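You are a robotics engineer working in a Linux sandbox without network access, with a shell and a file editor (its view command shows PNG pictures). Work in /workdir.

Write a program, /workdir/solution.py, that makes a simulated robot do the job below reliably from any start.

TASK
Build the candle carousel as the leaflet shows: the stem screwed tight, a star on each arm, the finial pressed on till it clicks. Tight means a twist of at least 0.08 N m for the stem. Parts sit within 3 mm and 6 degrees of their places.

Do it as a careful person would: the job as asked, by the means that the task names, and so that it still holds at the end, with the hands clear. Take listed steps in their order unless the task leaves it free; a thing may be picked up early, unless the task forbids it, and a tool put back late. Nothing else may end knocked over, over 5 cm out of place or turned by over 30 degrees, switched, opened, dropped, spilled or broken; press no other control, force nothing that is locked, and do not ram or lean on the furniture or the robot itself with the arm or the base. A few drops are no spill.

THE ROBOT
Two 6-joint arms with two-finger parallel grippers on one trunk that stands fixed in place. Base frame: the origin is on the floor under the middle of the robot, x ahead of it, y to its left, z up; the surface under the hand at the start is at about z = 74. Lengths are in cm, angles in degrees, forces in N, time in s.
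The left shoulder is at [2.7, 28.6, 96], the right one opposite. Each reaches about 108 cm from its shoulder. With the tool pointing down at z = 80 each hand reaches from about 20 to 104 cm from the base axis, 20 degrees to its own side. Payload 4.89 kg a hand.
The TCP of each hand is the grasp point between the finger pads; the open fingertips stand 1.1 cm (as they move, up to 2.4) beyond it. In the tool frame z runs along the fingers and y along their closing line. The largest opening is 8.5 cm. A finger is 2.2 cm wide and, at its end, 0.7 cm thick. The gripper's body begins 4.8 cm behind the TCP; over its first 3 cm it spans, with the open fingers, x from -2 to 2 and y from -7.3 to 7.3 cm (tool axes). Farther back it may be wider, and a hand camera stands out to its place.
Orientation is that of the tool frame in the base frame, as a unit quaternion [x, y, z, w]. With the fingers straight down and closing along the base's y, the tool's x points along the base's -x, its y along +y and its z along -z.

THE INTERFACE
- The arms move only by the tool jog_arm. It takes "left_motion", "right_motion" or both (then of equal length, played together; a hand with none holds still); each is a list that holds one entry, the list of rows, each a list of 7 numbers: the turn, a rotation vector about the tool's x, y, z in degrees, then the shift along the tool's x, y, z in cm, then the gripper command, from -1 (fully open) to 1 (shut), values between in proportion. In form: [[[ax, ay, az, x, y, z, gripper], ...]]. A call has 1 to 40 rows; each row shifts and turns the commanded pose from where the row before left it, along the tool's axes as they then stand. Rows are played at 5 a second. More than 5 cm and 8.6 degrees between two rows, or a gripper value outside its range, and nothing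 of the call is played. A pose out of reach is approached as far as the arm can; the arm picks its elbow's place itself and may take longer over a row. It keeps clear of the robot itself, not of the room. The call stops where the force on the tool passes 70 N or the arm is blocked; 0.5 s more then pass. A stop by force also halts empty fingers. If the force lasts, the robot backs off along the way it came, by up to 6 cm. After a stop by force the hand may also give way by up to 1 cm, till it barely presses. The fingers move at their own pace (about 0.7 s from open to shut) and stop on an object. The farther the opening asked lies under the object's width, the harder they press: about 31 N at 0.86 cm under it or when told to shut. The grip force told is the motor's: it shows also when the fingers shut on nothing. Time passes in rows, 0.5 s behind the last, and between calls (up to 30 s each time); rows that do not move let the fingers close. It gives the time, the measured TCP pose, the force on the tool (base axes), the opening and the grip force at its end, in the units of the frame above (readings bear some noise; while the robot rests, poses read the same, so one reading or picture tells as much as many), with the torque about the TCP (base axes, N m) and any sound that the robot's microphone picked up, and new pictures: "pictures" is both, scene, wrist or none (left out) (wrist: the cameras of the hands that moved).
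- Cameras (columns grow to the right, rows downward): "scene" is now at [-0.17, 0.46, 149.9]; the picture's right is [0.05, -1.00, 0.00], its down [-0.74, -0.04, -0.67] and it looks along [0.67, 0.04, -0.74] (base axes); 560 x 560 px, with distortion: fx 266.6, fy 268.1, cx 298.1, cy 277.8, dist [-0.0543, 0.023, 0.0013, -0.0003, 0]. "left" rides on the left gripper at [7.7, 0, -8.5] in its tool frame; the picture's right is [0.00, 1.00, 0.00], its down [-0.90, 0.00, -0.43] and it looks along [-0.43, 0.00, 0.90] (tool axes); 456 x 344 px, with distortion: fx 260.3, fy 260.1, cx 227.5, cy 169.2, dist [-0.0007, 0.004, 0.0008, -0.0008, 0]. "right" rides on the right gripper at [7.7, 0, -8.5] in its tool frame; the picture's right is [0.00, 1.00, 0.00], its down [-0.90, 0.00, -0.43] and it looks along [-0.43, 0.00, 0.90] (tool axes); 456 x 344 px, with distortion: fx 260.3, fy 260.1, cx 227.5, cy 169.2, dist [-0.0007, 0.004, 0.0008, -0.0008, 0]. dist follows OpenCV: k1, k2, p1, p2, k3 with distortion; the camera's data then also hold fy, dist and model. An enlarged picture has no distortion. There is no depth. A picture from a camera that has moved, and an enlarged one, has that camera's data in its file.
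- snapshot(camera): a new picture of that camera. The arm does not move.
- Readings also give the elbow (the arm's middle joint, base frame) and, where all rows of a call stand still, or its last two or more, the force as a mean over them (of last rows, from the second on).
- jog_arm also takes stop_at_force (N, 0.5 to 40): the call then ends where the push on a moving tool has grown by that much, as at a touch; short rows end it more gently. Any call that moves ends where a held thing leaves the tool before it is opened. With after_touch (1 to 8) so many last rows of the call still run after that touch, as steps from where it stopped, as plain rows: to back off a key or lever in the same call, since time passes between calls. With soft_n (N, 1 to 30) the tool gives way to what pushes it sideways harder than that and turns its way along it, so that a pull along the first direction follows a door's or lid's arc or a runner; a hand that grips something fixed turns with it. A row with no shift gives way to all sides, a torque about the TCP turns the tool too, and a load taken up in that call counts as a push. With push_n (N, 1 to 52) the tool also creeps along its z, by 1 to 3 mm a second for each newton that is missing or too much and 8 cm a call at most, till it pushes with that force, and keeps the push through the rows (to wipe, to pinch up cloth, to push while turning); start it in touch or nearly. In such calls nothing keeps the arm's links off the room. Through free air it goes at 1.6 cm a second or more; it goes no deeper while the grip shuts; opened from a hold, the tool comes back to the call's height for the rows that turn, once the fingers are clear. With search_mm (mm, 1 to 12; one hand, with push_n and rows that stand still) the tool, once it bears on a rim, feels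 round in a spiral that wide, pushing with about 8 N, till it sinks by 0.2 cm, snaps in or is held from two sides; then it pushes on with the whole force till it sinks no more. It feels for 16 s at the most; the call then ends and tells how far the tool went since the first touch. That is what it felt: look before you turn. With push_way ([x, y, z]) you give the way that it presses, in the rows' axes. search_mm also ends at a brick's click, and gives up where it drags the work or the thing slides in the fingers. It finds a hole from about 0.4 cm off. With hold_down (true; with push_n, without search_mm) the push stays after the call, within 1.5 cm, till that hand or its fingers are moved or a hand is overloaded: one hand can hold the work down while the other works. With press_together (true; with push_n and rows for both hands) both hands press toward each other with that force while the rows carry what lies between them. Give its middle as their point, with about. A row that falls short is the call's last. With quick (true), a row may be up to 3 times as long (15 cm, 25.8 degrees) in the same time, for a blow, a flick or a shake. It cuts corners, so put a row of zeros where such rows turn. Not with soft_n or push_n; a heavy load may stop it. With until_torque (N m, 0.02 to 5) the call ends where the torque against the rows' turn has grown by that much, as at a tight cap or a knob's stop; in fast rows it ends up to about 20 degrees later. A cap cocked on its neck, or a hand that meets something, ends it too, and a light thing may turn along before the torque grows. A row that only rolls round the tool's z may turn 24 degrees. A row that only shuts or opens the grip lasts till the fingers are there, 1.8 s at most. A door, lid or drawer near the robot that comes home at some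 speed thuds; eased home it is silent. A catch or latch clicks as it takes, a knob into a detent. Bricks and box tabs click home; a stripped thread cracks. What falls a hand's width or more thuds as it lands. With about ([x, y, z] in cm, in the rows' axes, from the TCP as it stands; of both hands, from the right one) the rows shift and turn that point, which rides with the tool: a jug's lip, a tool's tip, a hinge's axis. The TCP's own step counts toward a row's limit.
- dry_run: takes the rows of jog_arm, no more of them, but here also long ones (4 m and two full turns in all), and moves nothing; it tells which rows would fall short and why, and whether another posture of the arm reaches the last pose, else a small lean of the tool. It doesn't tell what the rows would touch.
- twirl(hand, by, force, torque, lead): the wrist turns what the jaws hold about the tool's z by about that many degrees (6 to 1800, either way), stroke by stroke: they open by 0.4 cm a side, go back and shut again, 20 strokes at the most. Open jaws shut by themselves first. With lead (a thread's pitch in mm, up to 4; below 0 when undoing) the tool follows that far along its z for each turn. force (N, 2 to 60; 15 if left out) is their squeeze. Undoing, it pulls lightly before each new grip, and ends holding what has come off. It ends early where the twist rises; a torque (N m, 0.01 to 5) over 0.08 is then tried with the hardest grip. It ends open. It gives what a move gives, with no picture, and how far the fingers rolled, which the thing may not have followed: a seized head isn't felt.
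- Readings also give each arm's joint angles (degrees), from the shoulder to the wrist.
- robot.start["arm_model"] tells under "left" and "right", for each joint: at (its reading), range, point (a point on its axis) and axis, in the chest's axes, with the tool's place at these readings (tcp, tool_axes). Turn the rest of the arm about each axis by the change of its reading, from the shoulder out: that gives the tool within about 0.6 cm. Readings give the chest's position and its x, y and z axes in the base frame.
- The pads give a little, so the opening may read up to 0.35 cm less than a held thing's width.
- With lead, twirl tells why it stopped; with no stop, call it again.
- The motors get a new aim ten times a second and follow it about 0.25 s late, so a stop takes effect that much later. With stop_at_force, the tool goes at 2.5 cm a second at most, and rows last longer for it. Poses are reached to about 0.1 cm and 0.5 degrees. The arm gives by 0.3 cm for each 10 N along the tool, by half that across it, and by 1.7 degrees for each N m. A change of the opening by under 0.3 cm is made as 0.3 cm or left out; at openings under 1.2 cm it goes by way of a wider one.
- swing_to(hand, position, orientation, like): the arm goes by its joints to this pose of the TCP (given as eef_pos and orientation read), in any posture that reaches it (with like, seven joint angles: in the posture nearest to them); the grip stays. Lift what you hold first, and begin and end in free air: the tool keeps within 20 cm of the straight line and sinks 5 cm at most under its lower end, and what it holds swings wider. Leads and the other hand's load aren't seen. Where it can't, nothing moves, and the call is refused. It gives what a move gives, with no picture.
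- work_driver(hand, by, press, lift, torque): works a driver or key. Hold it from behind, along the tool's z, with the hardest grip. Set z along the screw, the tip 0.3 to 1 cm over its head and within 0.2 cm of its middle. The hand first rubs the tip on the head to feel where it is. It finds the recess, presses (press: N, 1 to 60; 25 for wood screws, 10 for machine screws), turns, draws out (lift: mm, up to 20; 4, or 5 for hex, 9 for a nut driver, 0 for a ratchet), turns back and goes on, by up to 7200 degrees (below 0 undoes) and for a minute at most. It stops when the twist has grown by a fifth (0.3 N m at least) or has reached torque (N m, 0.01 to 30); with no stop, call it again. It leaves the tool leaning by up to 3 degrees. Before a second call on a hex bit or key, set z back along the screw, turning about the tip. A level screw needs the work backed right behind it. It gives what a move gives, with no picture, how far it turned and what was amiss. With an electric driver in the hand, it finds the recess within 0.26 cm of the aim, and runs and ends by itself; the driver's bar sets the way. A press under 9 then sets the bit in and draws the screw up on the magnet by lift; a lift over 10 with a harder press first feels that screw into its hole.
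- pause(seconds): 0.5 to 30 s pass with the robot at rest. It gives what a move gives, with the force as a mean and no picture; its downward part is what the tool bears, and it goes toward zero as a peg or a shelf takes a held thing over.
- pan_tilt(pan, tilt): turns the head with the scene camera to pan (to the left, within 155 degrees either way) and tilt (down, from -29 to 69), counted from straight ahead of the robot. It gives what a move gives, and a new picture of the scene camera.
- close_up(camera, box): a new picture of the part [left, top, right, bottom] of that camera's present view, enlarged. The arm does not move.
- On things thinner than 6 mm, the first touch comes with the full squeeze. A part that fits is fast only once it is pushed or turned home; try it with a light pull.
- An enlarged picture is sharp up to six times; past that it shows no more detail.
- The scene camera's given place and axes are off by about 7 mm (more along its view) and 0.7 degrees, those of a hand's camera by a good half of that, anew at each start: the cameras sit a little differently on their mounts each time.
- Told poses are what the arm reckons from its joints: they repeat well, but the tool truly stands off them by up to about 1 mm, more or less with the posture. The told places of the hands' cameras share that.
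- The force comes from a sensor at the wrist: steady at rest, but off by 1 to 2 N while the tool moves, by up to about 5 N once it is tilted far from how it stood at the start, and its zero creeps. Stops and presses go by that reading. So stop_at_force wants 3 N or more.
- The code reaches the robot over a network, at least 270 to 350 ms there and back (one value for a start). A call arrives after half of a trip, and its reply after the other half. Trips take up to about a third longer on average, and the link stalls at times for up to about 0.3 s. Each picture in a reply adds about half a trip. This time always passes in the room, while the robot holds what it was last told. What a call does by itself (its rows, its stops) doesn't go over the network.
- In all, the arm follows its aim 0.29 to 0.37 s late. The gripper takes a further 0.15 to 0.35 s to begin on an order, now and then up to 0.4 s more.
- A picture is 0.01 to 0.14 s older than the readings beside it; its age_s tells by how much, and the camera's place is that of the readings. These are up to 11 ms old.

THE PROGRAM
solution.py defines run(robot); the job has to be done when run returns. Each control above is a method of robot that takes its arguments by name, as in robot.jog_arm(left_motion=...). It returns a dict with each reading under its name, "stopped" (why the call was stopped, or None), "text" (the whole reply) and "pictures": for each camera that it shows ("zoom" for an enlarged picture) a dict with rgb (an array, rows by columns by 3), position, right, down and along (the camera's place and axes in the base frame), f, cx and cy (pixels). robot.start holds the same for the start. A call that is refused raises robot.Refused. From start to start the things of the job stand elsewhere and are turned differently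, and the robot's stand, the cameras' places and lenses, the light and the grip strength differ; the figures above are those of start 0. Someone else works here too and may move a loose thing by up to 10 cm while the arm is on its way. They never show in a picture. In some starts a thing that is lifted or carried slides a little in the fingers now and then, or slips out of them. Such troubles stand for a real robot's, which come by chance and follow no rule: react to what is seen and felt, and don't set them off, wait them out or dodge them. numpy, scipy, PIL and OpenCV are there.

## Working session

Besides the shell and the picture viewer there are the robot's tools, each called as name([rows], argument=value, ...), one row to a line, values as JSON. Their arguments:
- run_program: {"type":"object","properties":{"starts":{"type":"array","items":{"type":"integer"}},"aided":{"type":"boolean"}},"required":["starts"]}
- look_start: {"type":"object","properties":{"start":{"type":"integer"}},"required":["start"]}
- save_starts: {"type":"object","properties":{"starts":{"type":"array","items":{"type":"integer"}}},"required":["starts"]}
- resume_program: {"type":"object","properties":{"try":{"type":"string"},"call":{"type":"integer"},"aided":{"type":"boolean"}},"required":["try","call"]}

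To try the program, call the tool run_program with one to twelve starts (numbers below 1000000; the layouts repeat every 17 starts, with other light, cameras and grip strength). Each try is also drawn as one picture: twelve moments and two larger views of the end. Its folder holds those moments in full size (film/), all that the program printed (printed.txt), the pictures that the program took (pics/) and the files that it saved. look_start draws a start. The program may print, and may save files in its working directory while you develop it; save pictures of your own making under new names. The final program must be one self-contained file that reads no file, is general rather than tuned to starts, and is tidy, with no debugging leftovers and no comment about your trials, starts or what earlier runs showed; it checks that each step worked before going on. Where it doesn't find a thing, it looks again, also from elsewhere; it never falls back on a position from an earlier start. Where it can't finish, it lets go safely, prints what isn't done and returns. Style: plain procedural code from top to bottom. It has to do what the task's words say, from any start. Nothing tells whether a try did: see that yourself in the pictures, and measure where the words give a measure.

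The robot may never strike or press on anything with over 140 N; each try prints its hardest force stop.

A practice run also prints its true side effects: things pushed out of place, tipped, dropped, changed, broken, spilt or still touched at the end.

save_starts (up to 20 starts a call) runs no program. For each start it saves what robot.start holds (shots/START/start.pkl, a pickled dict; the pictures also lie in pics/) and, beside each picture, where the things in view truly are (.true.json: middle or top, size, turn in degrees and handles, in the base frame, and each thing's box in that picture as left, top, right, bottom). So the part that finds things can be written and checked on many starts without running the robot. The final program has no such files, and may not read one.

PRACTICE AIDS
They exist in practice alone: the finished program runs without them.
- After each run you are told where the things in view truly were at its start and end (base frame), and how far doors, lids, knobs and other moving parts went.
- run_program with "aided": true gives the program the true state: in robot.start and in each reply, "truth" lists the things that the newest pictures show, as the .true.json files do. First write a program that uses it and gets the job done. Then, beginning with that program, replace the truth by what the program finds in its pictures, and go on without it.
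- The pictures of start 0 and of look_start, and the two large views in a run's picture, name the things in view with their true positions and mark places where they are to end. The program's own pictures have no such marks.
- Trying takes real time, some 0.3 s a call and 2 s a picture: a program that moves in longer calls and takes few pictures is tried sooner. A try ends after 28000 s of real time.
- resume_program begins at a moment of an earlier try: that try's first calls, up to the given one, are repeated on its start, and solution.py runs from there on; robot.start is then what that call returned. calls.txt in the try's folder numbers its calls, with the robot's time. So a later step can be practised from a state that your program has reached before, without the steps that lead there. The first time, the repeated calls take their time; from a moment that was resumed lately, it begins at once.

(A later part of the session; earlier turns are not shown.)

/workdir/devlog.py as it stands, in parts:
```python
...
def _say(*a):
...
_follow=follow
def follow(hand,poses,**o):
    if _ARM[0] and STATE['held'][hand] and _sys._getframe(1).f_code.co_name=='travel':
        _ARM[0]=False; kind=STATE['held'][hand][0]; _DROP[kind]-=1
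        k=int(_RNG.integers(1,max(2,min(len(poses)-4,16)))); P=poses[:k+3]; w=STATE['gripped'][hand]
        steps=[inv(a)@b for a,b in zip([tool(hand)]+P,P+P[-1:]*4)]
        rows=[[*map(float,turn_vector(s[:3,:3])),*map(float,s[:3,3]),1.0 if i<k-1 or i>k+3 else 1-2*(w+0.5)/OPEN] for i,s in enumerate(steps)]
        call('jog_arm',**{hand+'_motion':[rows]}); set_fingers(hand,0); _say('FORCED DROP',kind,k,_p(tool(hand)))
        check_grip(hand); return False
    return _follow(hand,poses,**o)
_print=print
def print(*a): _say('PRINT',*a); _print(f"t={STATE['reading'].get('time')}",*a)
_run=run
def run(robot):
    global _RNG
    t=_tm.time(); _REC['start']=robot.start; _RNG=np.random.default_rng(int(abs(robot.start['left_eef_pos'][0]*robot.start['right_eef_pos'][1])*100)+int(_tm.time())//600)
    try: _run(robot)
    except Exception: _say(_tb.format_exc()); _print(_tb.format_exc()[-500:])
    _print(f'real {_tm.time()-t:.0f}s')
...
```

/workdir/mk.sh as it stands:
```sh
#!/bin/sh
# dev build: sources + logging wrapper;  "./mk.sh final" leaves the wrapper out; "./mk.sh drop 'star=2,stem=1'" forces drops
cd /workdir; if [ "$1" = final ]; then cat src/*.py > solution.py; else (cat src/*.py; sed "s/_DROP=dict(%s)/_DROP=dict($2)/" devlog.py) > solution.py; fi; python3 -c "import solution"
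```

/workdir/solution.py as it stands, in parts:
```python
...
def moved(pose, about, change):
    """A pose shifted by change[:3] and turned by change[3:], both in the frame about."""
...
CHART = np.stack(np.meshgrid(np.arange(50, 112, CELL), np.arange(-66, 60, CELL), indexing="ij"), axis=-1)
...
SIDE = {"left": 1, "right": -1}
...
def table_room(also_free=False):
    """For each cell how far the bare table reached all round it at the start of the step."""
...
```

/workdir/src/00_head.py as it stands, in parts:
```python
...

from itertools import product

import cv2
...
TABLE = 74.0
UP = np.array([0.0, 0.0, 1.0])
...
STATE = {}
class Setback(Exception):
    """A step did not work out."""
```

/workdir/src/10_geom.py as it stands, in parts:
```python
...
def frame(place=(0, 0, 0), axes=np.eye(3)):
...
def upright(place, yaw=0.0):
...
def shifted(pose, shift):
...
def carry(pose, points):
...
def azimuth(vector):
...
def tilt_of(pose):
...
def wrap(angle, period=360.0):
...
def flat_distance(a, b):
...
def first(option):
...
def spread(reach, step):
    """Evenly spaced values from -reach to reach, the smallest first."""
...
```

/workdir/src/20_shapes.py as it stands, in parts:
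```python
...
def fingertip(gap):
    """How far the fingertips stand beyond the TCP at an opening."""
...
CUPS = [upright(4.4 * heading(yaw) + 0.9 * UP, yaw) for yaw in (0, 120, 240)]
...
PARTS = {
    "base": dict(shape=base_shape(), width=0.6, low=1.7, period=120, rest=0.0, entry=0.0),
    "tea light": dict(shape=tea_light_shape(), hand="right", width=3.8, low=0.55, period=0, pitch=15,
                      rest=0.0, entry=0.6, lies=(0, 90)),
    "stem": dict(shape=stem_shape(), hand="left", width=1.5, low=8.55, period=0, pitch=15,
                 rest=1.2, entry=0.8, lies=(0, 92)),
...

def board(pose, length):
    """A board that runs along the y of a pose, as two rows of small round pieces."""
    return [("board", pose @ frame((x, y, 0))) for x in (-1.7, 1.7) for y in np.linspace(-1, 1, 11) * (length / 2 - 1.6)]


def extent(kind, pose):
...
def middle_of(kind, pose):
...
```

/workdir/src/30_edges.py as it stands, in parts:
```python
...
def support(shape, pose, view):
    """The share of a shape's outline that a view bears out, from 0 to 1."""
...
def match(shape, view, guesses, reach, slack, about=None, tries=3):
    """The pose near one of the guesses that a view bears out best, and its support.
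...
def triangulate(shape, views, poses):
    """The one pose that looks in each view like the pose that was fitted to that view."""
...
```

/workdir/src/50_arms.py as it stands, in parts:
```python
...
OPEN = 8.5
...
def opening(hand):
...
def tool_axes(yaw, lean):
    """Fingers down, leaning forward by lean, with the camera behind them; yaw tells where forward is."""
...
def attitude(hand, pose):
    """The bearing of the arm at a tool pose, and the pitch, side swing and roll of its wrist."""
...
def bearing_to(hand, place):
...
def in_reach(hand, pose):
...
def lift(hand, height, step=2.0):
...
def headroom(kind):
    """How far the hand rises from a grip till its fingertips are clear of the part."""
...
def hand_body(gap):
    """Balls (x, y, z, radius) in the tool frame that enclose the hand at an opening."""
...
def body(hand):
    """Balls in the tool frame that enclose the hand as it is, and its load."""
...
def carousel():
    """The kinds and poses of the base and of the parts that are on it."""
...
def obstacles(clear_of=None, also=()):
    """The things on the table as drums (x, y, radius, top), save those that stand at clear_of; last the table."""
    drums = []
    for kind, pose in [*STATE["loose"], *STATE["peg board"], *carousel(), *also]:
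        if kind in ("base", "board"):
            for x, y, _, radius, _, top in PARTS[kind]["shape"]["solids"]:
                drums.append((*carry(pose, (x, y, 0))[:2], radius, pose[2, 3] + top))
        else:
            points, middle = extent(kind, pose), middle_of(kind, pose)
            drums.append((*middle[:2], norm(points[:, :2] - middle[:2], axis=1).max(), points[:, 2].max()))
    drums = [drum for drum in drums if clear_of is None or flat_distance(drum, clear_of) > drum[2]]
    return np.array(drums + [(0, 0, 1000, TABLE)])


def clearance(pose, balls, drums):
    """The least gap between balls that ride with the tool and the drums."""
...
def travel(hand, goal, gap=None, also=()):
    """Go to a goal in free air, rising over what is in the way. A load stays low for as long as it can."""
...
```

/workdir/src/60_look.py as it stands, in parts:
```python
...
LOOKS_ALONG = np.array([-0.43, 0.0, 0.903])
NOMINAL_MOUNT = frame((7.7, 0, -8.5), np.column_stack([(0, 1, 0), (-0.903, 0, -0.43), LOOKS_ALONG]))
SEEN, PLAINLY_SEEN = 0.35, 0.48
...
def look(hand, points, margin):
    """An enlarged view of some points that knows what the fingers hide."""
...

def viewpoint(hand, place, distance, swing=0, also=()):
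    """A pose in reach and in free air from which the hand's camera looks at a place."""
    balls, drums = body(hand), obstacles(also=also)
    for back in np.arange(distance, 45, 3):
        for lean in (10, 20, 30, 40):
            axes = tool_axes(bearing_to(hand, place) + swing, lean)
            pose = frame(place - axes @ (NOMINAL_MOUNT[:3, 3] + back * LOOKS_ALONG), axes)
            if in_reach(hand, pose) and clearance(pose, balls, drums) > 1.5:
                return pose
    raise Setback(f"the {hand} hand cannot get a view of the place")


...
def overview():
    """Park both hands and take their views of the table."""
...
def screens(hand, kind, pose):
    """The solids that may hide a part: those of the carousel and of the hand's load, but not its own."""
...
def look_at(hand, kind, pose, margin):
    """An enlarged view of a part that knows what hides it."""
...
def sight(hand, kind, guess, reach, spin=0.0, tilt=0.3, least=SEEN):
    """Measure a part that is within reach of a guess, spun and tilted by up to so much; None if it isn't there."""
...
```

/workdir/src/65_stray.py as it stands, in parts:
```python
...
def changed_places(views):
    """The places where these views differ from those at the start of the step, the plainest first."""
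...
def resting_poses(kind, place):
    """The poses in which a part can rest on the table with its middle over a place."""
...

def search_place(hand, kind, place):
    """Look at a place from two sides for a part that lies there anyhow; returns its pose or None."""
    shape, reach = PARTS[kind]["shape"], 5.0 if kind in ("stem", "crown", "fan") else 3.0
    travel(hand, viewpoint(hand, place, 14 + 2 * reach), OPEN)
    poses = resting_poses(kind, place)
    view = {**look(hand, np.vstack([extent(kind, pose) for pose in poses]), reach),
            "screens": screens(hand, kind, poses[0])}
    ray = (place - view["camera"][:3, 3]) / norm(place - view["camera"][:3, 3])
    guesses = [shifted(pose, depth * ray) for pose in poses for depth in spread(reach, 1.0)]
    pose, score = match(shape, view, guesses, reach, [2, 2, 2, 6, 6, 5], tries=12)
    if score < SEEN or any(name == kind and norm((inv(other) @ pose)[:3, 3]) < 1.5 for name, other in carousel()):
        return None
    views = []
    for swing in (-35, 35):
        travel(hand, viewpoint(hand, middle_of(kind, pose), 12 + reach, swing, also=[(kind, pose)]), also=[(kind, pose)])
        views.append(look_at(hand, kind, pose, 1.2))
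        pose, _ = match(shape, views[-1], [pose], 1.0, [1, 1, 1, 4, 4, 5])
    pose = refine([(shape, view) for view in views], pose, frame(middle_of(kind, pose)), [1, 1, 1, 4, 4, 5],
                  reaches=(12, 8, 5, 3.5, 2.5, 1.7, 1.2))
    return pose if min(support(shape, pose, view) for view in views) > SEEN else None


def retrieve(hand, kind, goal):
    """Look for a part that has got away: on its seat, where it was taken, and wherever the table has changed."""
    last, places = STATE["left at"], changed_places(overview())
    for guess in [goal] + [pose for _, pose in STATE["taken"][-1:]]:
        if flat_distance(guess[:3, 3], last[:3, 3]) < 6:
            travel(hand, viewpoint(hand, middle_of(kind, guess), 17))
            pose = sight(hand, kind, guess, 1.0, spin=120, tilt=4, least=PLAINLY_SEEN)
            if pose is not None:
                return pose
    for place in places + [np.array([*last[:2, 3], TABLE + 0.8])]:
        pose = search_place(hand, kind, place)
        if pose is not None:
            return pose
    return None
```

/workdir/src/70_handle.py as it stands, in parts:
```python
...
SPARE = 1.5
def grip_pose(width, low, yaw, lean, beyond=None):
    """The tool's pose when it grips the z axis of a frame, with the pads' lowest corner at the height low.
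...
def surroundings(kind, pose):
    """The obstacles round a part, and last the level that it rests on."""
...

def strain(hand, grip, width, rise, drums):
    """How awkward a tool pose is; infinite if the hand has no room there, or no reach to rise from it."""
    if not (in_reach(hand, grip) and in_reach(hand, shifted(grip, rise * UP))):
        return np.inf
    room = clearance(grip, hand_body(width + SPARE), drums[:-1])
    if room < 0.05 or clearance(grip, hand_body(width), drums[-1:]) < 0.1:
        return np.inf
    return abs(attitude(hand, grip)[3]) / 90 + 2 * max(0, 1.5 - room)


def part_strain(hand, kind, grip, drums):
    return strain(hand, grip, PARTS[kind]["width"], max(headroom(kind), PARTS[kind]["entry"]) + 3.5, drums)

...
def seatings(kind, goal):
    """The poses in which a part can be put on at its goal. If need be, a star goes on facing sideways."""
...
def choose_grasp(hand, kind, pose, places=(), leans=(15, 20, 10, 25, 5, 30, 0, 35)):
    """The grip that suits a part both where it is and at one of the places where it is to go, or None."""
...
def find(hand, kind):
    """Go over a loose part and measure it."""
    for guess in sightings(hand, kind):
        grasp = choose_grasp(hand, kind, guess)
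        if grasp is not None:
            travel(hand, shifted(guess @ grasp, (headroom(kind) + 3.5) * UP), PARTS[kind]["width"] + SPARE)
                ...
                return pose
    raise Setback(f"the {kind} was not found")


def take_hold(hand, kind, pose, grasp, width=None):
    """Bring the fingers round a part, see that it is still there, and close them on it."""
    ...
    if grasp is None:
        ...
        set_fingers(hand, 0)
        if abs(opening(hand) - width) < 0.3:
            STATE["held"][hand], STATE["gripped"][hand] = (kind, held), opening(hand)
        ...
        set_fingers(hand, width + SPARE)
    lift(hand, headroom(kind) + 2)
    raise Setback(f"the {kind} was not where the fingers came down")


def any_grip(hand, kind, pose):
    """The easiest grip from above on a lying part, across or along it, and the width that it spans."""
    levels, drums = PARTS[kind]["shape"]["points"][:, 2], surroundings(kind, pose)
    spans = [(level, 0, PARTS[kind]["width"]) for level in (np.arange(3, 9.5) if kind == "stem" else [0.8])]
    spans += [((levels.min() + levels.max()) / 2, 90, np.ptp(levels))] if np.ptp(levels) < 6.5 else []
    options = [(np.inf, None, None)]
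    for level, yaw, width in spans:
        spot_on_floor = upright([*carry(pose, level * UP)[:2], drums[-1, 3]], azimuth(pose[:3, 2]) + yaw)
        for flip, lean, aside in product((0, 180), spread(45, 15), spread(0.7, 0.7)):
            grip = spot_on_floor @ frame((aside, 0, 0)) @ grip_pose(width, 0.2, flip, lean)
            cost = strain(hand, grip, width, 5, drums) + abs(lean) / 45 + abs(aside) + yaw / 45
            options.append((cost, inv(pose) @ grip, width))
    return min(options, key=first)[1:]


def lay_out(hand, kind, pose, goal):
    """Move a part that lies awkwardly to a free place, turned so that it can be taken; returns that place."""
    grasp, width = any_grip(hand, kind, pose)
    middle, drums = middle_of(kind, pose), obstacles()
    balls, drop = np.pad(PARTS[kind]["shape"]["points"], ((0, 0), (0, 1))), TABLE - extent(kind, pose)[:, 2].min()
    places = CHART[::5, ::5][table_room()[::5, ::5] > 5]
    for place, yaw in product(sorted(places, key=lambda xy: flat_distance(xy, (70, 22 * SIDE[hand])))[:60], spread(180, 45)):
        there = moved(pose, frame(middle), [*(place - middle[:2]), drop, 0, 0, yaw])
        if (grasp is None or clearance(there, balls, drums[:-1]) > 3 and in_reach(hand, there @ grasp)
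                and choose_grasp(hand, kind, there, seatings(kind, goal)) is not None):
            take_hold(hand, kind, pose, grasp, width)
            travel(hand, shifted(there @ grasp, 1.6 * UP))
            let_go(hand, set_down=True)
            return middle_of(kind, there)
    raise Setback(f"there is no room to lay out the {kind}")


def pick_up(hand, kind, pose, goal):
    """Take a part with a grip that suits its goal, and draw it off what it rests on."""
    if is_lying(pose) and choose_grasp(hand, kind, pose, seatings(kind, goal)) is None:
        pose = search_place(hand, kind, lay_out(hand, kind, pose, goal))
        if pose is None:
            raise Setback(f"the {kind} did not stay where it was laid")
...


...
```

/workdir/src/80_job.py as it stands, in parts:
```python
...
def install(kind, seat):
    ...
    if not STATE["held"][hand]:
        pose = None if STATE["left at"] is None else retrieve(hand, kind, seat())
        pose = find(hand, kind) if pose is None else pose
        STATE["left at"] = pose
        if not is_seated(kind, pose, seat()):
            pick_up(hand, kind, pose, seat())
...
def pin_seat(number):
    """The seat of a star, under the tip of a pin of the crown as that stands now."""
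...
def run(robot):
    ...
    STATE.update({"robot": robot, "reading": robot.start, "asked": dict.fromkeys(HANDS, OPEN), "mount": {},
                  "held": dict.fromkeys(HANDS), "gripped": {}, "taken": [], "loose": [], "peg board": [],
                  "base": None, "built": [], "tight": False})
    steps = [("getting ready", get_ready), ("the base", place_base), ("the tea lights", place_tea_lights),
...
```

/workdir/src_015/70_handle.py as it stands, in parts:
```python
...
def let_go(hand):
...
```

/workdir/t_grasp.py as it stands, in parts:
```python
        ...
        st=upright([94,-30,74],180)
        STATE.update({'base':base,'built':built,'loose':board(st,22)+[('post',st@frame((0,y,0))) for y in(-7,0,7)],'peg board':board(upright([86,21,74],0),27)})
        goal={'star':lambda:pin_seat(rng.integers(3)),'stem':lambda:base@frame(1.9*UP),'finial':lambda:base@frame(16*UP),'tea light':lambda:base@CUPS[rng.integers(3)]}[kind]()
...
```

```bash
cd /workdir && cat > ed.py <<'E'
def sub(f,a,b):
    f='/workdir/src/'+f if not f.startswith('/') else f
    s=open(f).read(); assert s.count(a)==1,(f,a[:60],s.count(a)); open(f,'w').write(s.replace(a,b))
def func(f,name,new):
    import re
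    f='/workdir/src/'+f; s=open(f).read()
    m=re.search(r'^def '+name+r'\(.*?(?=^\S|\Z)',s,re.S|re.M) if False else re.search(r'^def '+name+r'\((?:.*\n)(?:(?:[ \t].*)?\n)*',s,re.M)
    assert m,name
    old=m.group(0); tail=old[len(old.rstrip('\n')):]
    open(f,'w').write(s[:m.start()]+(new.strip('\n')+tail if new.strip() else '')+s[m.end():])
E
python3 - <<'E'
from ed import *
sub('20_shapes.py','rest=0.0, entry=0.6, lies=(0, 90))','rest=0.0, entry=0.6, lies=(0, 25, 40, 90))')
sub('20_shapes.py','''def board(pose, length):''','''# Where a lying part can be gripped at need: a point on it, across (0) or along (90) it, and the width there.
SPANS = {"tea light": [((0, 0, 0.75), 0, 3.8), ((0, 0, 0.75), 90, 1.5)],
         "stem": [((0, 0, level), 0, 1.5) for level in range(3, 10)],
         "star": [((0, 0, 0.7), 0, 1.24), ((0.92, 0, -2.16), 0, 3.42), ((0.5, 0, -1.4), 90, 5.6)],
         "finial": [((0, 0, 0.9), 0, 1.46), ((0, 0, 1.3), 90, 2.6)]}


def board(pose, length):''')
sub('50_arms.py','''save those that stand at clear_of; last the table."""''','''save those that enclose clear_of; last the table."""''')
sub('50_arms.py','''    drums = [drum for drum in drums if clear_of is None or flat_distance(drum, clear_of) > drum[2]]
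''','''    if clear_of is not None:
        drums = [drum for drum in drums if flat_distance(drum, clear_of) > drum[2] or drum[3] < clear_of[2]]
''')
func('60_look.py','viewpoint','''
def viewpoint(hand, place, distance, swing=0, also=()):
    """A pose in reach and in free air from which the hand's camera looks at a place."""
    balls, drums = body(hand), obstacles(also=also)
    for farther, aside, back, lean in product((0, 12), spread(40, 20), range(0, 12, 3), (10, 20, 30, 40)):
        axes = tool_axes(bearing_to(hand, place) + swing + aside, lean)
        pose = frame(place - axes @ (NOMINAL_MOUNT[:3, 3] + (distance + farther + back) * LOOKS_ALONG), axes)
        if in_reach(hand, pose) and clearance(pose, balls, drums) > 1.5:
            return pose
    raise Setback(f"the {hand} hand cannot get a view of the place")
''')
func('65_stray.py','search_place','''
def search_place(hand, kind, place):
    """Look at a place from two sides for a part that lies there anyhow; returns its pose or None."""
    shape, reach = PARTS[kind]["shape"], 5.0 if kind in ("stem", "crown", "fan") else 3.0
    travel(hand, viewpoint(hand, place, 14 + 2 * reach), OPEN)
    poses = resting_poses(kind, place)
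    view = {**look(hand, np.vstack([extent(kind, pose) for pose in poses]), reach),
            "screens": screens(hand, kind, poses[0])}
    ray = (place - view["camera"][:3, 3]) / norm(place - view["camera"][:3, 3])
    guesses = [shifted(pose, depth * ray) for pose in poses for depth in spread(reach, 1.0)]
    pose, score = match(shape, view, guesses, reach, [2, 2, 2, 6, 6, 5], tries=12)
    if score < SEEN or any(name == kind and norm((inv(other) @ pose)[:3, 3]) < 1.5 for name, other in carousel()):
        return None
    views, fits, slack = [], [pose], [1, 1, 1, 4, 4, 5]
    for swing in (-35, 35):
        also = [(kind, fits[-1])]
        travel(hand, viewpoint(hand, middle_of(kind, fits[-1]), 12 + reach, swing, also), also=also)
        views.append(look_at(hand, kind, fits[-1], 1.2))
        fits.append(match(shape, views[-1], fits[-1:], 1.0, slack)[0])
    for view in views:
        fits.append(match(shape, view, fits[-1:], 1.0, slack)[0])
    pose = triangulate(shape, views, fits[-2:])
    together = min(support(shape, pose, view) for view in views)
    apart = min(support(shape, fit, view) for fit, view in zip(fits[-2:], views))
    return pose if together > SEEN or apart > PLAINLY_SEEN else None
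''')
func('65_stray.py','retrieve','''
def retrieve(hand, kind, goal):
    """Look for a part that has got away: on its seat, where it was taken, and wherever the table has changed."""
    last, places = STATE["left at"], changed_places(overview())
    if last is not None:
        places.append(np.array([*last[:2, 3], TABLE + 0.8]))
        for guess in [goal] + [pose for _, pose in STATE["taken"][-1:]]:
            if flat_distance(guess[:3, 3], last[:3, 3]) < 6:
                travel(hand, viewpoint(hand, middle_of(kind, guess), 17))
                pose = sight(hand, kind, guess, 1.0, spin=120, tilt=4, least=PLAINLY_SEEN)
                if pose is not None:
                    return pose
    for place in places:
        with suppress(Setback):
            pose = search_place(hand, kind, place)
            if pose is not None:
                return pose
    return None
''')
sub('00_head.py','from itertools import product\n','from contextlib import suppress\nfrom itertools import product\n')
func('70_handle.py','strain','''
def strain(hand, grip, width, rise, drums):
    """How awkward a tool pose is; infinite if the hand has no room there, or no reach to rise from it."""
    if not (in_reach(hand, grip) and in_reach(hand, shifted(grip, rise * UP))):
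        return np.inf
    under = drums[:, 3] < carry(grip, (0, 0, fingertip(width + SPARE)))[2]
    room = clearance(grip, hand_body(width + SPARE), drums[~under])
    if room < 0.05 or clearance(grip, hand_body(width), drums[under]) < 0.1:
        return np.inf
    misses = sum(norm((grip - missed)[:3] * [4, 4, 4, 1]) < 3 for missed in STATE["missed grips"])
    return abs(attitude(hand, grip)[3]) / 90 + 2 * max(0, 1.5 - room) + 2 * misses
''')
sub('70_handle.py','''    """Go over a loose part and measure it."""''','''    """Go over a part that waits to be used and measure it; returns its pose or None."""''')
sub('70_handle.py','''    raise Setback(f"the {kind} was not found")
''','''    return None


def locate(hand, kind, goal):
    """The pose of the next part of a kind. One that has just got away goes first."""
    pose = None if STATE["left at"] is None else retrieve(hand, kind, goal)
    if pose is None:
        pose = find(hand, kind)
    if pose is None and STATE["left at"] is None:
        pose = retrieve(hand, kind, goal)
    if pose is None:
        raise Setback(f"the {kind} was not found")
    return pose
''')
sub('70_handle.py','''        if abs(opening(hand) - width) < 0.3:''','''        if -0.45 < opening(hand) - width < 0.3:''')
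sub('70_handle.py','''    lift(hand, headroom(kind) + 2)
    raise Setback(f"the {kind} was not where''','''    STATE["missed grips"].append(pose @ grasp)
    lift(hand, headroom(kind) + 2)
    raise Setback(f"the {kind} was not where''')
func('70_handle.py','any_grip','''
def any_grip(hand, kind, pose):
    """The easiest grip from above on a lying part, and the width that it spans."""
    drums, options = surroundings(kind, pose), [(np.inf, None, None)]
    for rank, (point, yaw, width) in enumerate(SPANS.get(kind, ())):
        span = upright(carry(pose, point), azimuth(pose[:3, 2]) + yaw)
        depths = [depth for depth in (span[2, 3] - drums[-1, 3] - 0.2, 0.5, 0.3) if depth > 0.2]
        for depth, flip, lean, aside in product(depths, (0, 180), spread(45, 15), spread(0.7, 0.7)):
            grip = span @ frame((aside, 0, 0)) @ grip_pose(width, -depth, flip, lean)
            cost = abs(lean) / 45 + abs(aside) + yaw / 45 + rank / 4 - 2 * min(depth, 0.7)
            options.append((cost + strain(hand, grip, width, 5, drums), inv(pose) @ grip, width))
    return min(options, key=first)[1:]
''')
sub('80_job.py','''        pose = None if STATE["left at"] is None else retrieve(hand, kind, seat())
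        pose = find(hand, kind) if pose is None else pose
        STATE["left at"] = pose
''','''        STATE["left at"] = pose = locate(hand, kind, seat())
''')
sub('80_job.py','"gripped": {}, "taken": [], "loose": [], "peg board": [],\n                  "base": None,','"gripped": {}, "missed grips": [], "taken": [], "loose": [],\n                  "peg board": [], "base": None,')
E
cat > t_plank.py <<'E'
from ld import *
rng=np.random.default_rng(1); kind='star'; hand='right'; n=0; bad=[]; how={}; T=0
while n<120:
    base=upright([71,-2,74],rng.uniform(0,120))
    built=[('tea light',c) for c in CUPS]+[('stem',frame(1.6*UP)),('crown',upright(11.6*UP,60))]
    st=upright([rng.uniform(90,97),rng.uniform(-36,-24),74],180+rng.uniform(-15,15))
    left=[(7,0),(-7,0),(0,),(7,),(-7,),()][rng.integers(6)]
    STATE.update({'missed grips':[],'base':base,'built':built,'peg board':[],'loose':board(st,22)+[('post',st@frame((0,y,0))) for y in(-7,0,7)]+[('star',st@frame((0,y,6.3))) for y in left]+[('finial',upright([77,-42,74]))]})
    on=rng.random()<0.7
    place=carry(st,[rng.uniform(0,3.5) if on else rng.uniform(4,8),rng.uniform(-10,10),0.8])
    P=resting_poses(kind,place); pose=shifted(P[rng.integers(len(P))],1.2*on*UP)
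    pts=extent(kind,pose); 
    if min(norm(pts[:,:2]-carry(st,(0,y,0))[:2],axis=1).min() for y in(-7,0,7))<0.8: continue
    loc=carry(inv(st),np.vstack([pts,(pts+np.roll(pts,1,0))/2]))
    if any(((abs(loc[:,0]-0.92)<0.3)&(abs(loc[:,1]-y)<1.3)&(loc[:,2]>2.1)).any() for y in left): continue
    if not on and loc[:,0].min()<3.5: continue
    n+=1; t=time.time(); goal=pin_seat(rng.integers(3))
    if choose_grasp(hand,kind,pose,seatings(kind,goal)) is None:
        g,w=any_grip(hand,kind,pose)
        if g is None: bad.append((carry(inv(st),pose[:3,3]).round(1).tolist(),round(wrap(azimuth(pose[:3,2]))),round(tilt_of(pose)),left))
    else: w='direct'
    how[w]=how.get(w,0)+1; T=max(T,time.time()-t)
print(how,f'{T:.1f}s'); [print(b) for b in bad]
E
sed -i "s/STATE.update({'base':base/STATE.update({'missed grips':[],'base':base/" t_grasp.py; python3 t_plank.py & python3 t_grasp.py; wait
```

```text
{'direct': 47, 3.42: 21, 5.6: 17, 1.24: 22, None: 13} 1.0s
([2.2, -8.7, 2.1], -100, 90, (-7, 0))
([0.9, -5.4, 2.1], 120, 90, (-7,))
([1.3, 2.2, 2.1], -55, 90, (0,))
([0.1, 2.6, 1.8], 50, 71, (7, 0))
([1.6, -1.3, 2.1], 20, 90, (-7, 0))
([1.4, 0.6, 2.1], 100, 90, ())
([0.1, 4.9, 2.1], -50, 90, (-7, 0))
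([2.7, 7.7, 2.1], -15, 90, (7,))
([3.6, 0.6, 1.8], 120, 71, (7, 0))
([1.8, 1.5, 2.1], 5, 90, (0,))
([2.2, -1.7, 2.1], 55, 90, (-7,))
([2.4, 2.2, 1.8], 80, 71, (7, 0))
([3.1, -3.0, 2.1], 30, 90, (-7, 0))
star 107 lay 25 bad 1 [([76.0, -10.0], 75, 90)] 1.1s
stem 68 lay 8 bad 2 [([91.0, 14.0], 90, 92), ([79.0, -1.0], -70, 92)] 0.7s
finial 109 lay 28 bad 6 [([78.0, 3.0], -100, 90), ([80.0, 2.0], -60, 90), ([79.0, 2.0], 125, 90), ([80.0, -2.0], -60, 90), ([89.0, -2.0], 25, 90), ([81.0, 3.0], -95, 90)] 0.4s
tea light 121 lay 6 bad 0 [] 0.7s
```

```bash
cd /workdir && python3 - <<'E'
from ed import *
func('70_handle.py','lay_out','''
def lay_out(hand, kind, pose, goal):
    """Move a part that lies awkwardly to a free place, turned so that it can be taken; returns that place."""
    grasp, width = any_grip(hand, kind, pose)
    if grasp is None:
        # Others of its kind go first then, which makes room.
        STATE["left at"] = None
        STATE["loose"].append((kind, pose))
        raise Setback(f"no grip on the {kind} is in reach")
    middle, drums = middle_of(kind, pose), obstacles()
    balls, drop = np.pad(PARTS[kind]["shape"]["points"], ((0, 0), (0, 1))), TABLE - extent(kind, pose)[:, 2].min()
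    places = sorted(CHART[::5, ::5][table_room()[::5, ::5] > 5], key=lambda xy: flat_distance(xy, (70, 22 * SIDE[hand])))
    for place, yaw in product(places[:60], spread(180, 45)):
        there = moved(pose, frame(middle), [*(place - middle[:2]), drop, 0, 0, yaw])
        if (clearance(there, balls, drums[:-1]) > 3 and in_reach(hand, there @ grasp)
                and choose_grasp(hand, kind, there, seatings(kind, goal)) is not None):
            take_hold(hand, kind, pose, grasp, width)
            travel(hand, shifted(there @ grasp, 1.6 * UP))
            let_go(hand, set_down=True)
            return middle_of(kind, there)
    raise Setback(f"there is no room to lay out the {kind}")
''')
sub('/workdir/devlog.py','''        k=int(_RNG.integers(1,max(2,min(len(poses)-4,16)))); P=poses[:k+3]; w=STATE['gripped'][hand]
''','''        k=int(_RNG.integers(1,max(2,len(poses)-3))); w=STATE['gripped'][hand]; k0=k
        if k>20: _follow(hand,poses[:k-10]); poses=poses[k-10:]; k=10
        P=poses[:k+3]
''')
sub('/workdir/devlog.py',"_say('FORCED DROP',kind,k,","_say('FORCED DROP',kind,k0,")
sub('/workdir/devlog.py','''_print=print
''','''_print=print
_retries=with_retries
def with_retries(step,*a):
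    try: return _retries(step,*a)
    except Setback:
        if not _DROP or not a or a[0] not in('tea light','star','fan') or any(STATE['held'].values()): raise
        STATE['left at']=None; print('GAVE UP',a[0])
''')
sub('/workdir/devlog.py',"""def print(*a): _say('PRINT',*a); _print(f"t={STATE['reading'].get('time')}",*a)""","""def print(*a): _say('PRINT',*a); (not _DROP or 'slipped' not in a[0]) and _print(f"t={STATE['reading'].get('time')}",*a)""")
E
./mk.sh drop "star=2,stem=1,finial=1,crown=1,fan=1,**{'tea light':2}" && grep -n "def hang_stars" -A6 solution.py
```

```text
1495:def hang_stars():
1496-    begin_step()
1497-    for number in range(3):
1498-        with_retries(install, "star", lambda: pin_seat(number))
1499-    with_retries(true_crown)
1500-
1501-
```

run_program(starts=[0,1,2,3,4,5,7,8,10,12], aided=true)

```text
start 0: the program ran to its end; ended at 1211 s after 519 calls; force stops 0; side effects: none; picture: runs/018_start0/film.png
truly, at the start (base frame, cm): carousel base middle [92.1, -2.8, 75.3], turned -89.0 degrees; red tea light middle [74.1, -16.7, 74.7], turned 152.0 degrees; red tea light middle [79.8, -24.3, 74.7], turned -152.0 degrees; red tea light middle [72.0, -29.3, 74.7], turned 176.0 degrees; three-armed crown middle [80.8, 22.2, 76.1], turned -93.0 degrees; star charm middle [92.9, -17.5, 78.9], turned -175.0 degrees; star charm middle [93.5, -24.5, 78.9], turned -175.0 degrees; star charm middle [94.0, -31.5, 78.9], turned -175.0 degrees; fan wheel middle [83.1, 34.1, 76.4], turned -93.0 degrees; stem middle [81.9, 12.2, 82.7], turned 177.0 degrees; finial middle [78.0, -40.1, 75.3], turned 167.0 degrees; peg board middle [82.5, 23.1, 75.4], turned -93.0 degrees
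truly, at the end (base frame, cm): carousel base middle [71.4, -2.1, 75.3], turned -89.0 degrees; red tea light middle [75.8, -2.1, 75.6], turned 140.0 degrees; red tea light middle [69.1, 1.6, 75.6], turned -76.0 degrees; red tea light middle [69.2, -6.0, 75.6], turned 133.0 degrees; three-armed crown middle [69.7, -2.1, 86.5], turned -91.0 degrees; star charm middle [74.5, -7.8, 84.7], turned -62.0 degrees; star charm middle [64.8, -2.0, 84.7], turned 178.0 degrees; star charm middle [74.8, 3.5, 84.7], turned 59.0 degrees; fan wheel middle [71.3, -2.2, 88.6], turned -136.0 degrees; stem middle [71.4, -2.1, 83.2], turned 162.0 degrees; finial middle [71.4, -2.1, 91.2], turned 134.0 degrees; peg board middle [82.5, 23.1, 75.4], turned -93.0 degrees; star stand middle [93.7, -24.5, 77.6], turned -85.0 degrees
t=206.8 Setback: the tea light was not where the fingers came down.
t=1206.3 The carousel is built.
real 1688s

start 1: the program ran to its end; ended at 1216 s after 496 calls; force stops 0; side effects: none; picture: runs/018_start1/film.png
truly, at the start (base frame, cm): carousel base middle [87.9, -5.4, 75.3], turned -94.0 degrees; red tea light middle [72.3, -13.8, 74.7], turned 173.0 degrees; red tea light middle [85.0, -19.2, 74.7], turned -149.0 degrees; red tea light middle [83.7, -28.8, 74.7], turned 174.0 degrees; three-armed crown middle [89.6, 23.4, 76.1], turned -111.0 degrees; star charm middle [94.5, -18.7, 78.9], turned 180.0 degrees; star charm middle [94.4, -25.7, 78.9], turned 180.0 degrees; star charm middle [94.4, -32.7, 78.9], turned 180.0 degrees; fan wheel middle [95.3, 34.1, 76.4], turned -111.0 degrees; stem middle [87.5, 13.5, 82.7], turned 159.0 degrees; finial middle [94.0, -41.5, 75.3], turned -171.0 degrees
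truly, at the end (base frame, cm): carousel base middle [71.4, -2.0, 75.3], turned -87.0 degrees; red tea light middle [69.0, 1.6, 75.6], turned 25.0 degrees; red tea light middle [69.3, -5.9, 75.6], turned -120.0 degrees; red tea light middle [75.7, -1.8, 75.6], turned -169.0 degrees; three-armed crown middle [69.8, -2.0, 86.5], turned -87.0 degrees; star charm middle [74.9, -7.4, 84.7], turned -56.0 degrees; star charm middle [64.8, -2.3, 84.7], turned -178.0 degrees; star charm middle [74.4, 3.9, 84.7], turned 63.0 degrees; fan wheel middle [71.4, -2.1, 88.6], turned -162.0 degrees; stem middle [71.4, -2.0, 83.2], turned -162.0 degrees; finial middle [71.4, -2.0, 91.2], turned 64.0 degrees; peg board middle [91.4, 23.8, 75.4], turned -111.0 degrees; star stand middle [94.6, -25.7, 77.6], turned -90.0 degrees
t=263.7 Setback: the tea light was not where the fingers came down.
t=1212.0 The carousel is built.
real 1604s

start 2: the program ran to its end; ended at 871 s after 353 calls; force stops 0; side effects: none; picture: runs/018_start2/film.png
truly, at the start (base frame, cm): carousel base middle [87.7, -7.7, 75.3], turned -76.0 degrees; red tea light middle [73.9, -14.0, 74.7], turned -162.0 degrees; red tea light middle [76.3, -24.8, 74.7], turned 169.0 degrees; red tea light middle [83.9, -35.4, 74.7], turned 169.0 degrees; three-armed crown middle [92.4, 24.7, 76.1], turned -102.0 degrees; star charm middle [94.1, -24.4, 78.9], turned -169.0 degrees; star charm middle [95.4, -31.3, 78.9], turned -169.0 degrees; star charm middle [96.7, -38.2, 78.9], turned -169.0 degrees; fan wheel middle [96.3, 36.2, 76.4], turned -102.0 degrees; stem middle [91.9, 14.6, 82.7], turned 168.0 degrees; finial middle [76.0, -42.6, 75.3], turned 159.0 degrees; star stand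 middle [95.6, -31.3, 77.6], turned -79.0 degrees
truly, at the end (base frame, cm): carousel base middle [71.3, -1.1, 75.3], turned -77.0 degrees; red tea light middle [75.7, -0.1, 75.6], turned -82.0 degrees; red tea light middle [68.3, 2.0, 75.6], turned 168.0 degrees; red tea light middle [70.1, -5.3, 75.6], turned -163.0 degrees; three-armed crown middle [69.7, -1.5, 86.5], turned -79.0 degrees; star charm middle [94.1, -24.4, 78.9], turned -169.0 degrees; star charm middle [72.2, -16.1, 74.3], turned -27.0 degrees; star charm middle [60.6, 6.9, 75.4], turned 67.0 degrees; fan wheel middle [96.3, 36.2, 76.4], turned -102.0 degrees; stem middle [71.3, -1.1, 83.2], turned 167.0 degrees; finial middle [76.0, -42.6, 75.3], turned 159.0 degrees; peg board middle [94.1, 25.4, 75.4], turned -102.0 degrees; star stand middle [95.6, -31.3, 77.6], turned -79.0 degrees
t=117.9 Setback: the tea light was not where the fingers came down.
t=646.4 Setback: the star was not where the fingers came down.
t=751.1 Setback: the star was not where the fingers came down.
t=812.8 Setback: the right hand did not get where it was sent.
t=845.2 Setback: the right hand did not get where it was sent.
t=845.2 Not done: the stars, the fan, the finial
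real 1162s

start 3: the program ran to its end; ended at 1489 s after 611 calls; force stops 0; side effects: none; picture: runs/018_start3/film.png
truly, at the start (base frame, cm): carousel base middle [85.6, -3.9, 75.3], turned -65.0 degrees; red tea light middle [75.8, -19.1, 74.7], turned 153.0 degrees; red tea light middle [76.1, -26.0, 74.7], turned 164.0 degrees; red tea light middle [75.8, -37.3, 74.7], turned -145.0 degrees; three-armed crown middle [89.3, 24.1, 76.1], turned -64.0 degrees; star charm middle [94.9, -27.5, 78.9], turned 167.0 degrees; star charm middle [93.4, -34.3, 78.9], turned 167.0 degrees; star charm middle [91.8, -41.1, 78.9], turned 167.0 degrees; fan wheel middle [85.6, 35.6, 76.4], turned -64.0 degrees; stem middle [95.1, 15.8, 82.7], turned -154.0 degrees; finial middle [71.4, -31.2, 75.3], turned -178.0 degrees
truly, at the end (base frame, cm): carousel base middle [71.2, -2.0, 75.3], turned -66.0 degrees; red tea light middle [75.2, -0.3, 75.6], turned 161.0 degrees; red tea light middle [67.7, 0.6, 75.6], turned 165.0 degrees; red tea light middle [70.8, -6.3, 75.6], turned -105.0 degrees; three-armed crown middle [69.8, -2.7, 86.5], turned -65.0 degrees; star charm middle [76.6, -5.7, 84.7], turned -48.0 degrees; star charm middle [65.3, -4.7, 84.7], turned -163.0 degrees; star charm middle [71.7, 4.6, 84.7], turned 112.0 degrees; fan wheel middle [75.3, 5.7, 75.3], turned -105.0 degrees; stem middle [71.2, -2.0, 83.2], turned -29.0 degrees; finial middle [71.2, -2.0, 91.2], turned 161.0 degrees; peg board middle [90.3, 25.7, 75.4], turned -64.0 degrees; star stand middle [93.5, -34.3, 77.6], turned -103.0 degrees
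t=58.5 Setback: the tea light was not where the fingers came down.
t=362.6 Setback: no grip on the stem is in reach.
t=1107.4 Setback: the fan was not where the fingers came down.
t=1155.8 Setback: the fan was not where the fingers came down.
t=1196.9 Setback: the fan was not where the fingers came down.
t=1242.0 Setback: the fan was not where the fingers came down.
t=1332.8 Setback: the fan was not found.
t=1332.8 GAVE UP fan
t=1484.9 The carousel is built.
real 1890s

start 4: the program ran to its end; ended at 1718 s after 770 calls; force stops 0; side effects: none; picture: runs/018_start4/film.png
truly, at the start (base frame, cm): carousel base middle [88.6, -3.5, 75.3], turned -77.0 degrees; red tea light middle [71.6, -14.9, 74.7], turned -145.0 degrees; red tea light middle [80.8, -27.5, 74.7], turned -163.0 degrees; red tea light middle [71.4, -32.5, 74.7], turned 154.0 degrees; three-armed crown middle [82.1, 21.2, 76.1], turned -100.0 degrees; star charm middle [95.3, -22.3, 78.9], turned 177.0 degrees; star charm middle [94.9, -29.3, 78.9], turned 177.0 degrees; star charm middle [94.5, -36.3, 78.9], turned 177.0 degrees; fan wheel middle [85.7, 32.8, 76.4], turned -100.0 degrees; stem middle [82.0, 11.1, 82.7], turned 170.0 degrees; finial middle [87.2, -46.0, 75.3], turned 148.0 degrees; peg board middle [83.9, 21.9, 75.4], turned -100.0 degrees; star stand middle [95.1, -29.3, 77.6], turned -93.0 degrees
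truly, at the end (base frame, cm): carousel base middle [71.3, -2.0, 75.3], turned -67.0 degrees; red tea light middle [70.7, -6.3, 75.6], turned -122.0 degrees; red tea light middle [67.8, 0.7, 75.6], turned -170.0 degrees; red tea light middle [75.3, -0.3, 75.6], turned -118.0 degrees; three-armed crown middle [69.9, -2.6, 86.5], turned -67.0 degrees; star charm middle [65.3, -4.5, 84.6], turned -158.0 degrees; star charm middle [72.2, 4.6, 84.6], turned 82.0 degrees; star charm middle [69.1, -6.7, 75.8], turned 152.0 degrees; fan wheel middle [71.3, -2.0, 88.6], turned -142.0 degrees; stem middle [71.3, -2.0, 83.2], turned 165.0 degrees; finial middle [71.3, -2.0, 91.2], turned 101.0 degrees; peg board middle [83.9, 21.9, 75.4], turned -100.0 degrees; star stand middle [95.1, -29.3, 77.6], turned -93.0 degrees
t=28.2 Setback: the base was not where the fingers came down.
t=949.1 Setback: the star was not found.
t=1037.0 Setback: the star was not found.
t=1122.6 Setback: the star was not found.
t=1244.7 Setback: the star was not found.
t=1333.2 Setback: the star was not found.
t=1418.2 Setback: the star was not found.
t=1418.2 GAVE UP star
t=1713.5 The carousel is built.
real 2306s

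start 5: the program ran to its end; ended at 806 s after 486 calls; force stops 0; side effects: none; picture: runs/018_start5/film.png
truly, at the start (base frame, cm): carousel base middle [88.8, -4.9, 75.3], turned -83.0 degrees; red tea light middle [72.6, -10.2, 74.7], turned 165.0 degrees; red tea light middle [73.0, -23.8, 74.7], turned 178.0 degrees; red tea light middle [81.1, -31.6, 74.7], turned -180.0 degrees; three-armed crown middle [75.7, 20.8, 76.1], turned -96.0 degrees; star charm middle [91.3, -23.2, 78.9], turned -178.0 degrees; star charm middle [91.5, -30.2, 78.9], turned -178.0 degrees; star charm middle [91.8, -37.2, 78.9], turned -178.0 degrees; fan wheel middle [78.5, 32.5, 76.4], turned -96.0 degrees; stem middle [76.2, 10.7, 82.7], turned 174.0 degrees; finial middle [78.6, -44.1, 75.3], turned 157.0 degrees; peg board middle [77.4, 21.6, 75.4], turned -96.0 degrees; star stand middle [91.7, -30.2, 77.6], turned -88.0 degrees
truly, at the end (base frame, cm): carousel base middle [71.7, -0.4, 75.3], turned -84.0 degrees; red tea light middle [76.1, 0.1, 75.6], turned 118.0 degrees; red tea light middle [73.1, -23.7, 74.7], turned 177.0 degrees; red tea light middle [81.1, -31.6, 74.7], turned -180.0 degrees; three-armed crown middle [75.7, 20.8, 76.1], turned -96.0 degrees; star charm middle [91.3, -23.2, 78.9], turned -178.0 degrees; star charm middle [91.5, -30.2, 78.9], turned -178.0 degrees; star charm middle [91.8, -37.2, 78.9], turned -178.0 degrees; fan wheel middle [78.5, 32.5, 76.4], turned -96.0 degrees; stem middle [76.2, 10.7, 82.7], turned 174.0 degrees; finial middle [78.6, -44.1, 75.3], turned 157.0 degrees; peg board middle [77.4, 21.6, 75.4], turned -96.0 degrees; star stand middle [91.7, -30.2, 77.6], turned -88.0 degrees
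t=55.7 Setback: the tea light was not where the fingers came down.
t=273.8 Setback: the tea light would not go on.
t=375.1 Setback: the tea light would not go on.
t=481.7 Setback: the tea light would not go on.
t=581.1 Setback: the tea light would not go on.
t=676.4 Setback: the tea light would not go on.
t=784.5 Setback: the tea light would not go on.
t=784.5 Not done: the tea lights, the stem, the crown, the stars, the fan, the finial
real 1236s

start 7: the program ran to its end; ended at 1472 s after 678 calls; force stops 0; side effects: none; picture: runs/018_start7/film.png
truly, at the start (base frame, cm): carousel base middle [88.9, -5.7, 75.3], turned -114.0 degrees; red tea light middle [75.5, -13.9, 74.7], turned -155.0 degrees; red tea light middle [83.3, -27.4, 74.7], turned -168.0 degrees; red tea light middle [74.5, -35.3, 74.7], turned 165.0 degrees; three-armed crown middle [90.4, 23.1, 76.1], turned -66.0 degrees; star charm middle [93.9, -21.4, 78.9], turned -179.0 degrees; star charm middle [94.1, -28.4, 78.9], turned -179.0 degrees; star charm middle [94.2, -35.4, 78.9], turned -179.0 degrees; fan wheel middle [87.1, 34.7, 76.4], turned -66.0 degrees; stem middle [95.9, 14.6, 82.7], turned -156.0 degrees; finial middle [88.7, -42.3, 75.3], turned 153.0 degrees; peg board middle [91.5, 24.7, 75.4], turned -66.0 degrees; star stand middle [94.2, -28.4, 77.6], turned -89.0 degrees
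truly, at the end (base frame, cm): carousel base middle [71.3, -1.9, 75.3], turned -114.0 degrees; red tea light middle [75.3, -3.8, 75.6], turned -138.0 degrees; red tea light middle [70.9, 2.4, 75.6], turned -118.0 degrees; red tea light middle [67.7, -4.6, 75.6], turned -171.0 degrees; three-armed crown middle [69.9, -1.3, 86.5], turned -115.0 degrees; star charm middle [65.4, 0.8, 84.6], turned 155.0 degrees; star charm middle [76.7, 1.8, 84.6], turned 34.0 degrees; star charm middle [91.5, -26.3, 75.5], turned 137.0 degrees; fan wheel middle [71.3, -1.9, 88.6], turned -85.0 degrees; stem middle [71.3, -1.9, 83.2], turned -163.0 degrees; finial middle [71.3, -1.9, 91.2], turned 85.0 degrees; peg board middle [91.5, 24.7, 75.4], turned -66.0 degrees; star stand middle [94.2, -28.4, 77.6], turned -89.0 degrees
t=770.6 Setback: the star was not found.
t=882.8 Setback: the star was not found.
t=970.4 Setback: the star was not found.
t=1073.0 Setback: the star was not found.
t=1165.3 Setback: the star was not found.
t=1251.2 Setback: the star was not found.
t=1251.2 GAVE UP star
t=1468.0 The carousel is built.
real 2100s

start 8: the program ran to its end; ended at 1077 s after 416 calls; force stops 0; side effects: none; picture: runs/018_start8/film.png
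truly, at the start (base frame, cm): carousel base middle [85.4, -4.6, 75.3], turned -91.0 degrees; red tea light middle [79.4, -18.9, 74.7], turned 173.0 degrees; red tea light middle [86.5, -27.0, 74.7], turned 165.0 degrees; red tea light middle [70.6, -21.9, 74.7], turned -149.0 degrees; three-armed crown middle [91.2, 23.5, 76.1], turned -114.0 degrees; star charm middle [99.1, -22.9, 78.9], turned 166.0 degrees; star charm middle [97.4, -29.7, 78.9], turned 166.0 degrees; star charm middle [95.6, -36.5, 78.9], turned 166.0 degrees; fan wheel middle [97.6, 33.8, 76.4], turned -114.0 degrees; stem middle [88.5, 13.7, 82.7], turned 156.0 degrees; finial middle [85.2, -43.2, 75.3], turned -173.0 degrees; peg board middle [93.0, 23.7, 75.4], turned -114.0 degrees
truly, at the end (base frame, cm): carousel base middle [71.4, -1.9, 75.3], turned -91.0 degrees; red tea light middle [69.2, 2.0, 75.6], turned -160.0 degrees; red tea light middle [69.1, -5.7, 75.6], turned 179.0 degrees; red tea light middle [75.8, -1.9, 75.6], turned -144.0 degrees; three-armed crown middle [69.8, -1.8, 86.5], turned -93.0 degrees; star charm middle [74.3, -7.7, 84.7], turned -63.0 degrees; star charm middle [64.8, -1.5, 84.7], turned 177.0 degrees; star charm middle [74.9, 3.7, 84.7], turned 57.0 degrees; fan wheel middle [71.4, -1.9, 88.6], turned -137.0 degrees; stem middle [71.4, -1.9, 83.2], turned 140.0 degrees; finial middle [71.4, -1.9, 91.2], turned 167.0 degrees; peg board middle [93.0, 23.7, 75.4], turned -114.0 degrees; star stand middle [97.5, -29.8, 77.6], turned -104.0 degrees
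t=1072.1 The carousel is built.
real 1480s

start 10: the program ran to its end; ended at 1087 s after 459 calls; force stops 0; side effects: none; picture: runs/018_start10/film.png
truly, at the start (base frame, cm): carousel base middle [90.9, -7.8, 75.3], turned -89.0 degrees; red tea light middle [74.7, -11.7, 74.7], turned -170.0 degrees; red tea light middle [83.5, -23.1, 74.7], turned 166.0 degrees; red tea light middle [83.9, -34.6, 74.7], turned 169.0 degrees; three-armed crown middle [77.1, 20.4, 76.1], turned -65.0 degrees; star charm middle [93.2, -27.3, 78.9], turned -179.0 degrees; star charm middle [93.3, -34.3, 78.9], turned -179.0 degrees; star charm middle [93.4, -41.3, 78.9], turned -179.0 degrees; fan wheel middle [73.5, 31.9, 76.4], turned -65.0 degrees; stem middle [82.8, 12.0, 82.7], turned -155.0 degrees; finial middle [78.9, -34.4, 75.3], turned -165.0 degrees; peg board middle [78.2, 22.0, 75.4], turned -65.0 degrees
truly, at the end (base frame, cm): carousel base middle [72.5, 0.4, 75.3], turned -89.0 degrees; red tea light middle [70.3, -3.5, 75.6], turned -160.0 degrees; red tea light middle [70.1, 4.1, 75.6], turned 138.0 degrees; red tea light middle [76.8, 0.4, 75.6], turned -175.0 degrees; three-armed crown middle [70.8, 0.4, 86.5], turned -89.0 degrees; star charm middle [75.8, -5.2, 84.7], turned -60.0 degrees; star charm middle [65.9, 0.3, 84.7], turned 179.0 degrees; star charm middle [75.7, 6.2, 84.7], turned 59.0 degrees; fan wheel middle [72.4, 0.4, 88.6], turned -104.0 degrees; stem middle [72.5, 0.4, 83.2], turned -170.0 degrees; finial middle [72.5, 0.4, 91.2], turned -159.0 degrees; peg board middle [78.2, 22.0, 75.4], turned -65.0 degrees; star stand middle [93.5, -34.3, 77.6], turned -89.0 degrees
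t=1082.4 The carousel is built.
real 1447s

start 12: the program ran to its end; ended at 1268 s after 505 calls; force stops 0; side effects: none; picture: runs/018_start12/film.png
truly, at the start (base frame, cm): carousel base middle [89.8, -5.5, 75.3], turned -65.0 degrees; red tea light middle [82.3, -20.0, 74.7], turned 159.0 degrees; red tea light middle [76.6, -26.8, 74.7], turned -174.0 degrees; red tea light middle [76.8, -37.3, 74.7], turned -148.0 degrees; three-armed crown middle [82.7, 23.7, 76.1], turned -91.0 degrees; star charm middle [91.5, -21.2, 78.9], turned -169.0 degrees; star charm middle [92.8, -28.1, 78.9], turned -169.0 degrees; star charm middle [94.2, -35.0, 78.9], turned -169.0 degrees; fan wheel middle [84.5, 35.7, 76.4], turned -91.0 degrees; stem middle [84.1, 13.7, 82.7], turned 179.0 degrees; finial middle [88.8, -42.7, 75.3], turned -155.0 degrees; peg board middle [84.3, 24.7, 75.4], turned -91.0 degrees
truly, at the end (base frame, cm): carousel base middle [71.5, -2.0, 75.3], turned -71.0 degrees; red tea light middle [75.6, -0.7, 75.6], turned 177.0 degrees; red tea light middle [68.3, 0.9, 75.6], turned 178.0 degrees; red tea light middle [70.6, -6.3, 75.6], turned -111.0 degrees; three-armed crown middle [70.0, -2.5, 86.5], turned -71.0 degrees; star charm middle [76.4, -6.3, 84.7], turned -41.0 degrees; star charm middle [65.3, -4.0, 84.7], turned -163.0 degrees; star charm middle [72.8, 4.5, 84.7], turned 80.0 degrees; fan wheel middle [71.5, -2.0, 88.6], turned -117.0 degrees; stem middle [71.5, -2.0, 83.2], turned -36.0 degrees; finial middle [71.5, -2.0, 91.2], turned 120.0 degrees; peg board middle [84.3, 24.7, 75.4], turned -91.0 degrees; star stand middle [93.0, -28.1, 77.6], turned -79.0 degrees
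t=1263.4 The carousel is built.
real 1654s
```

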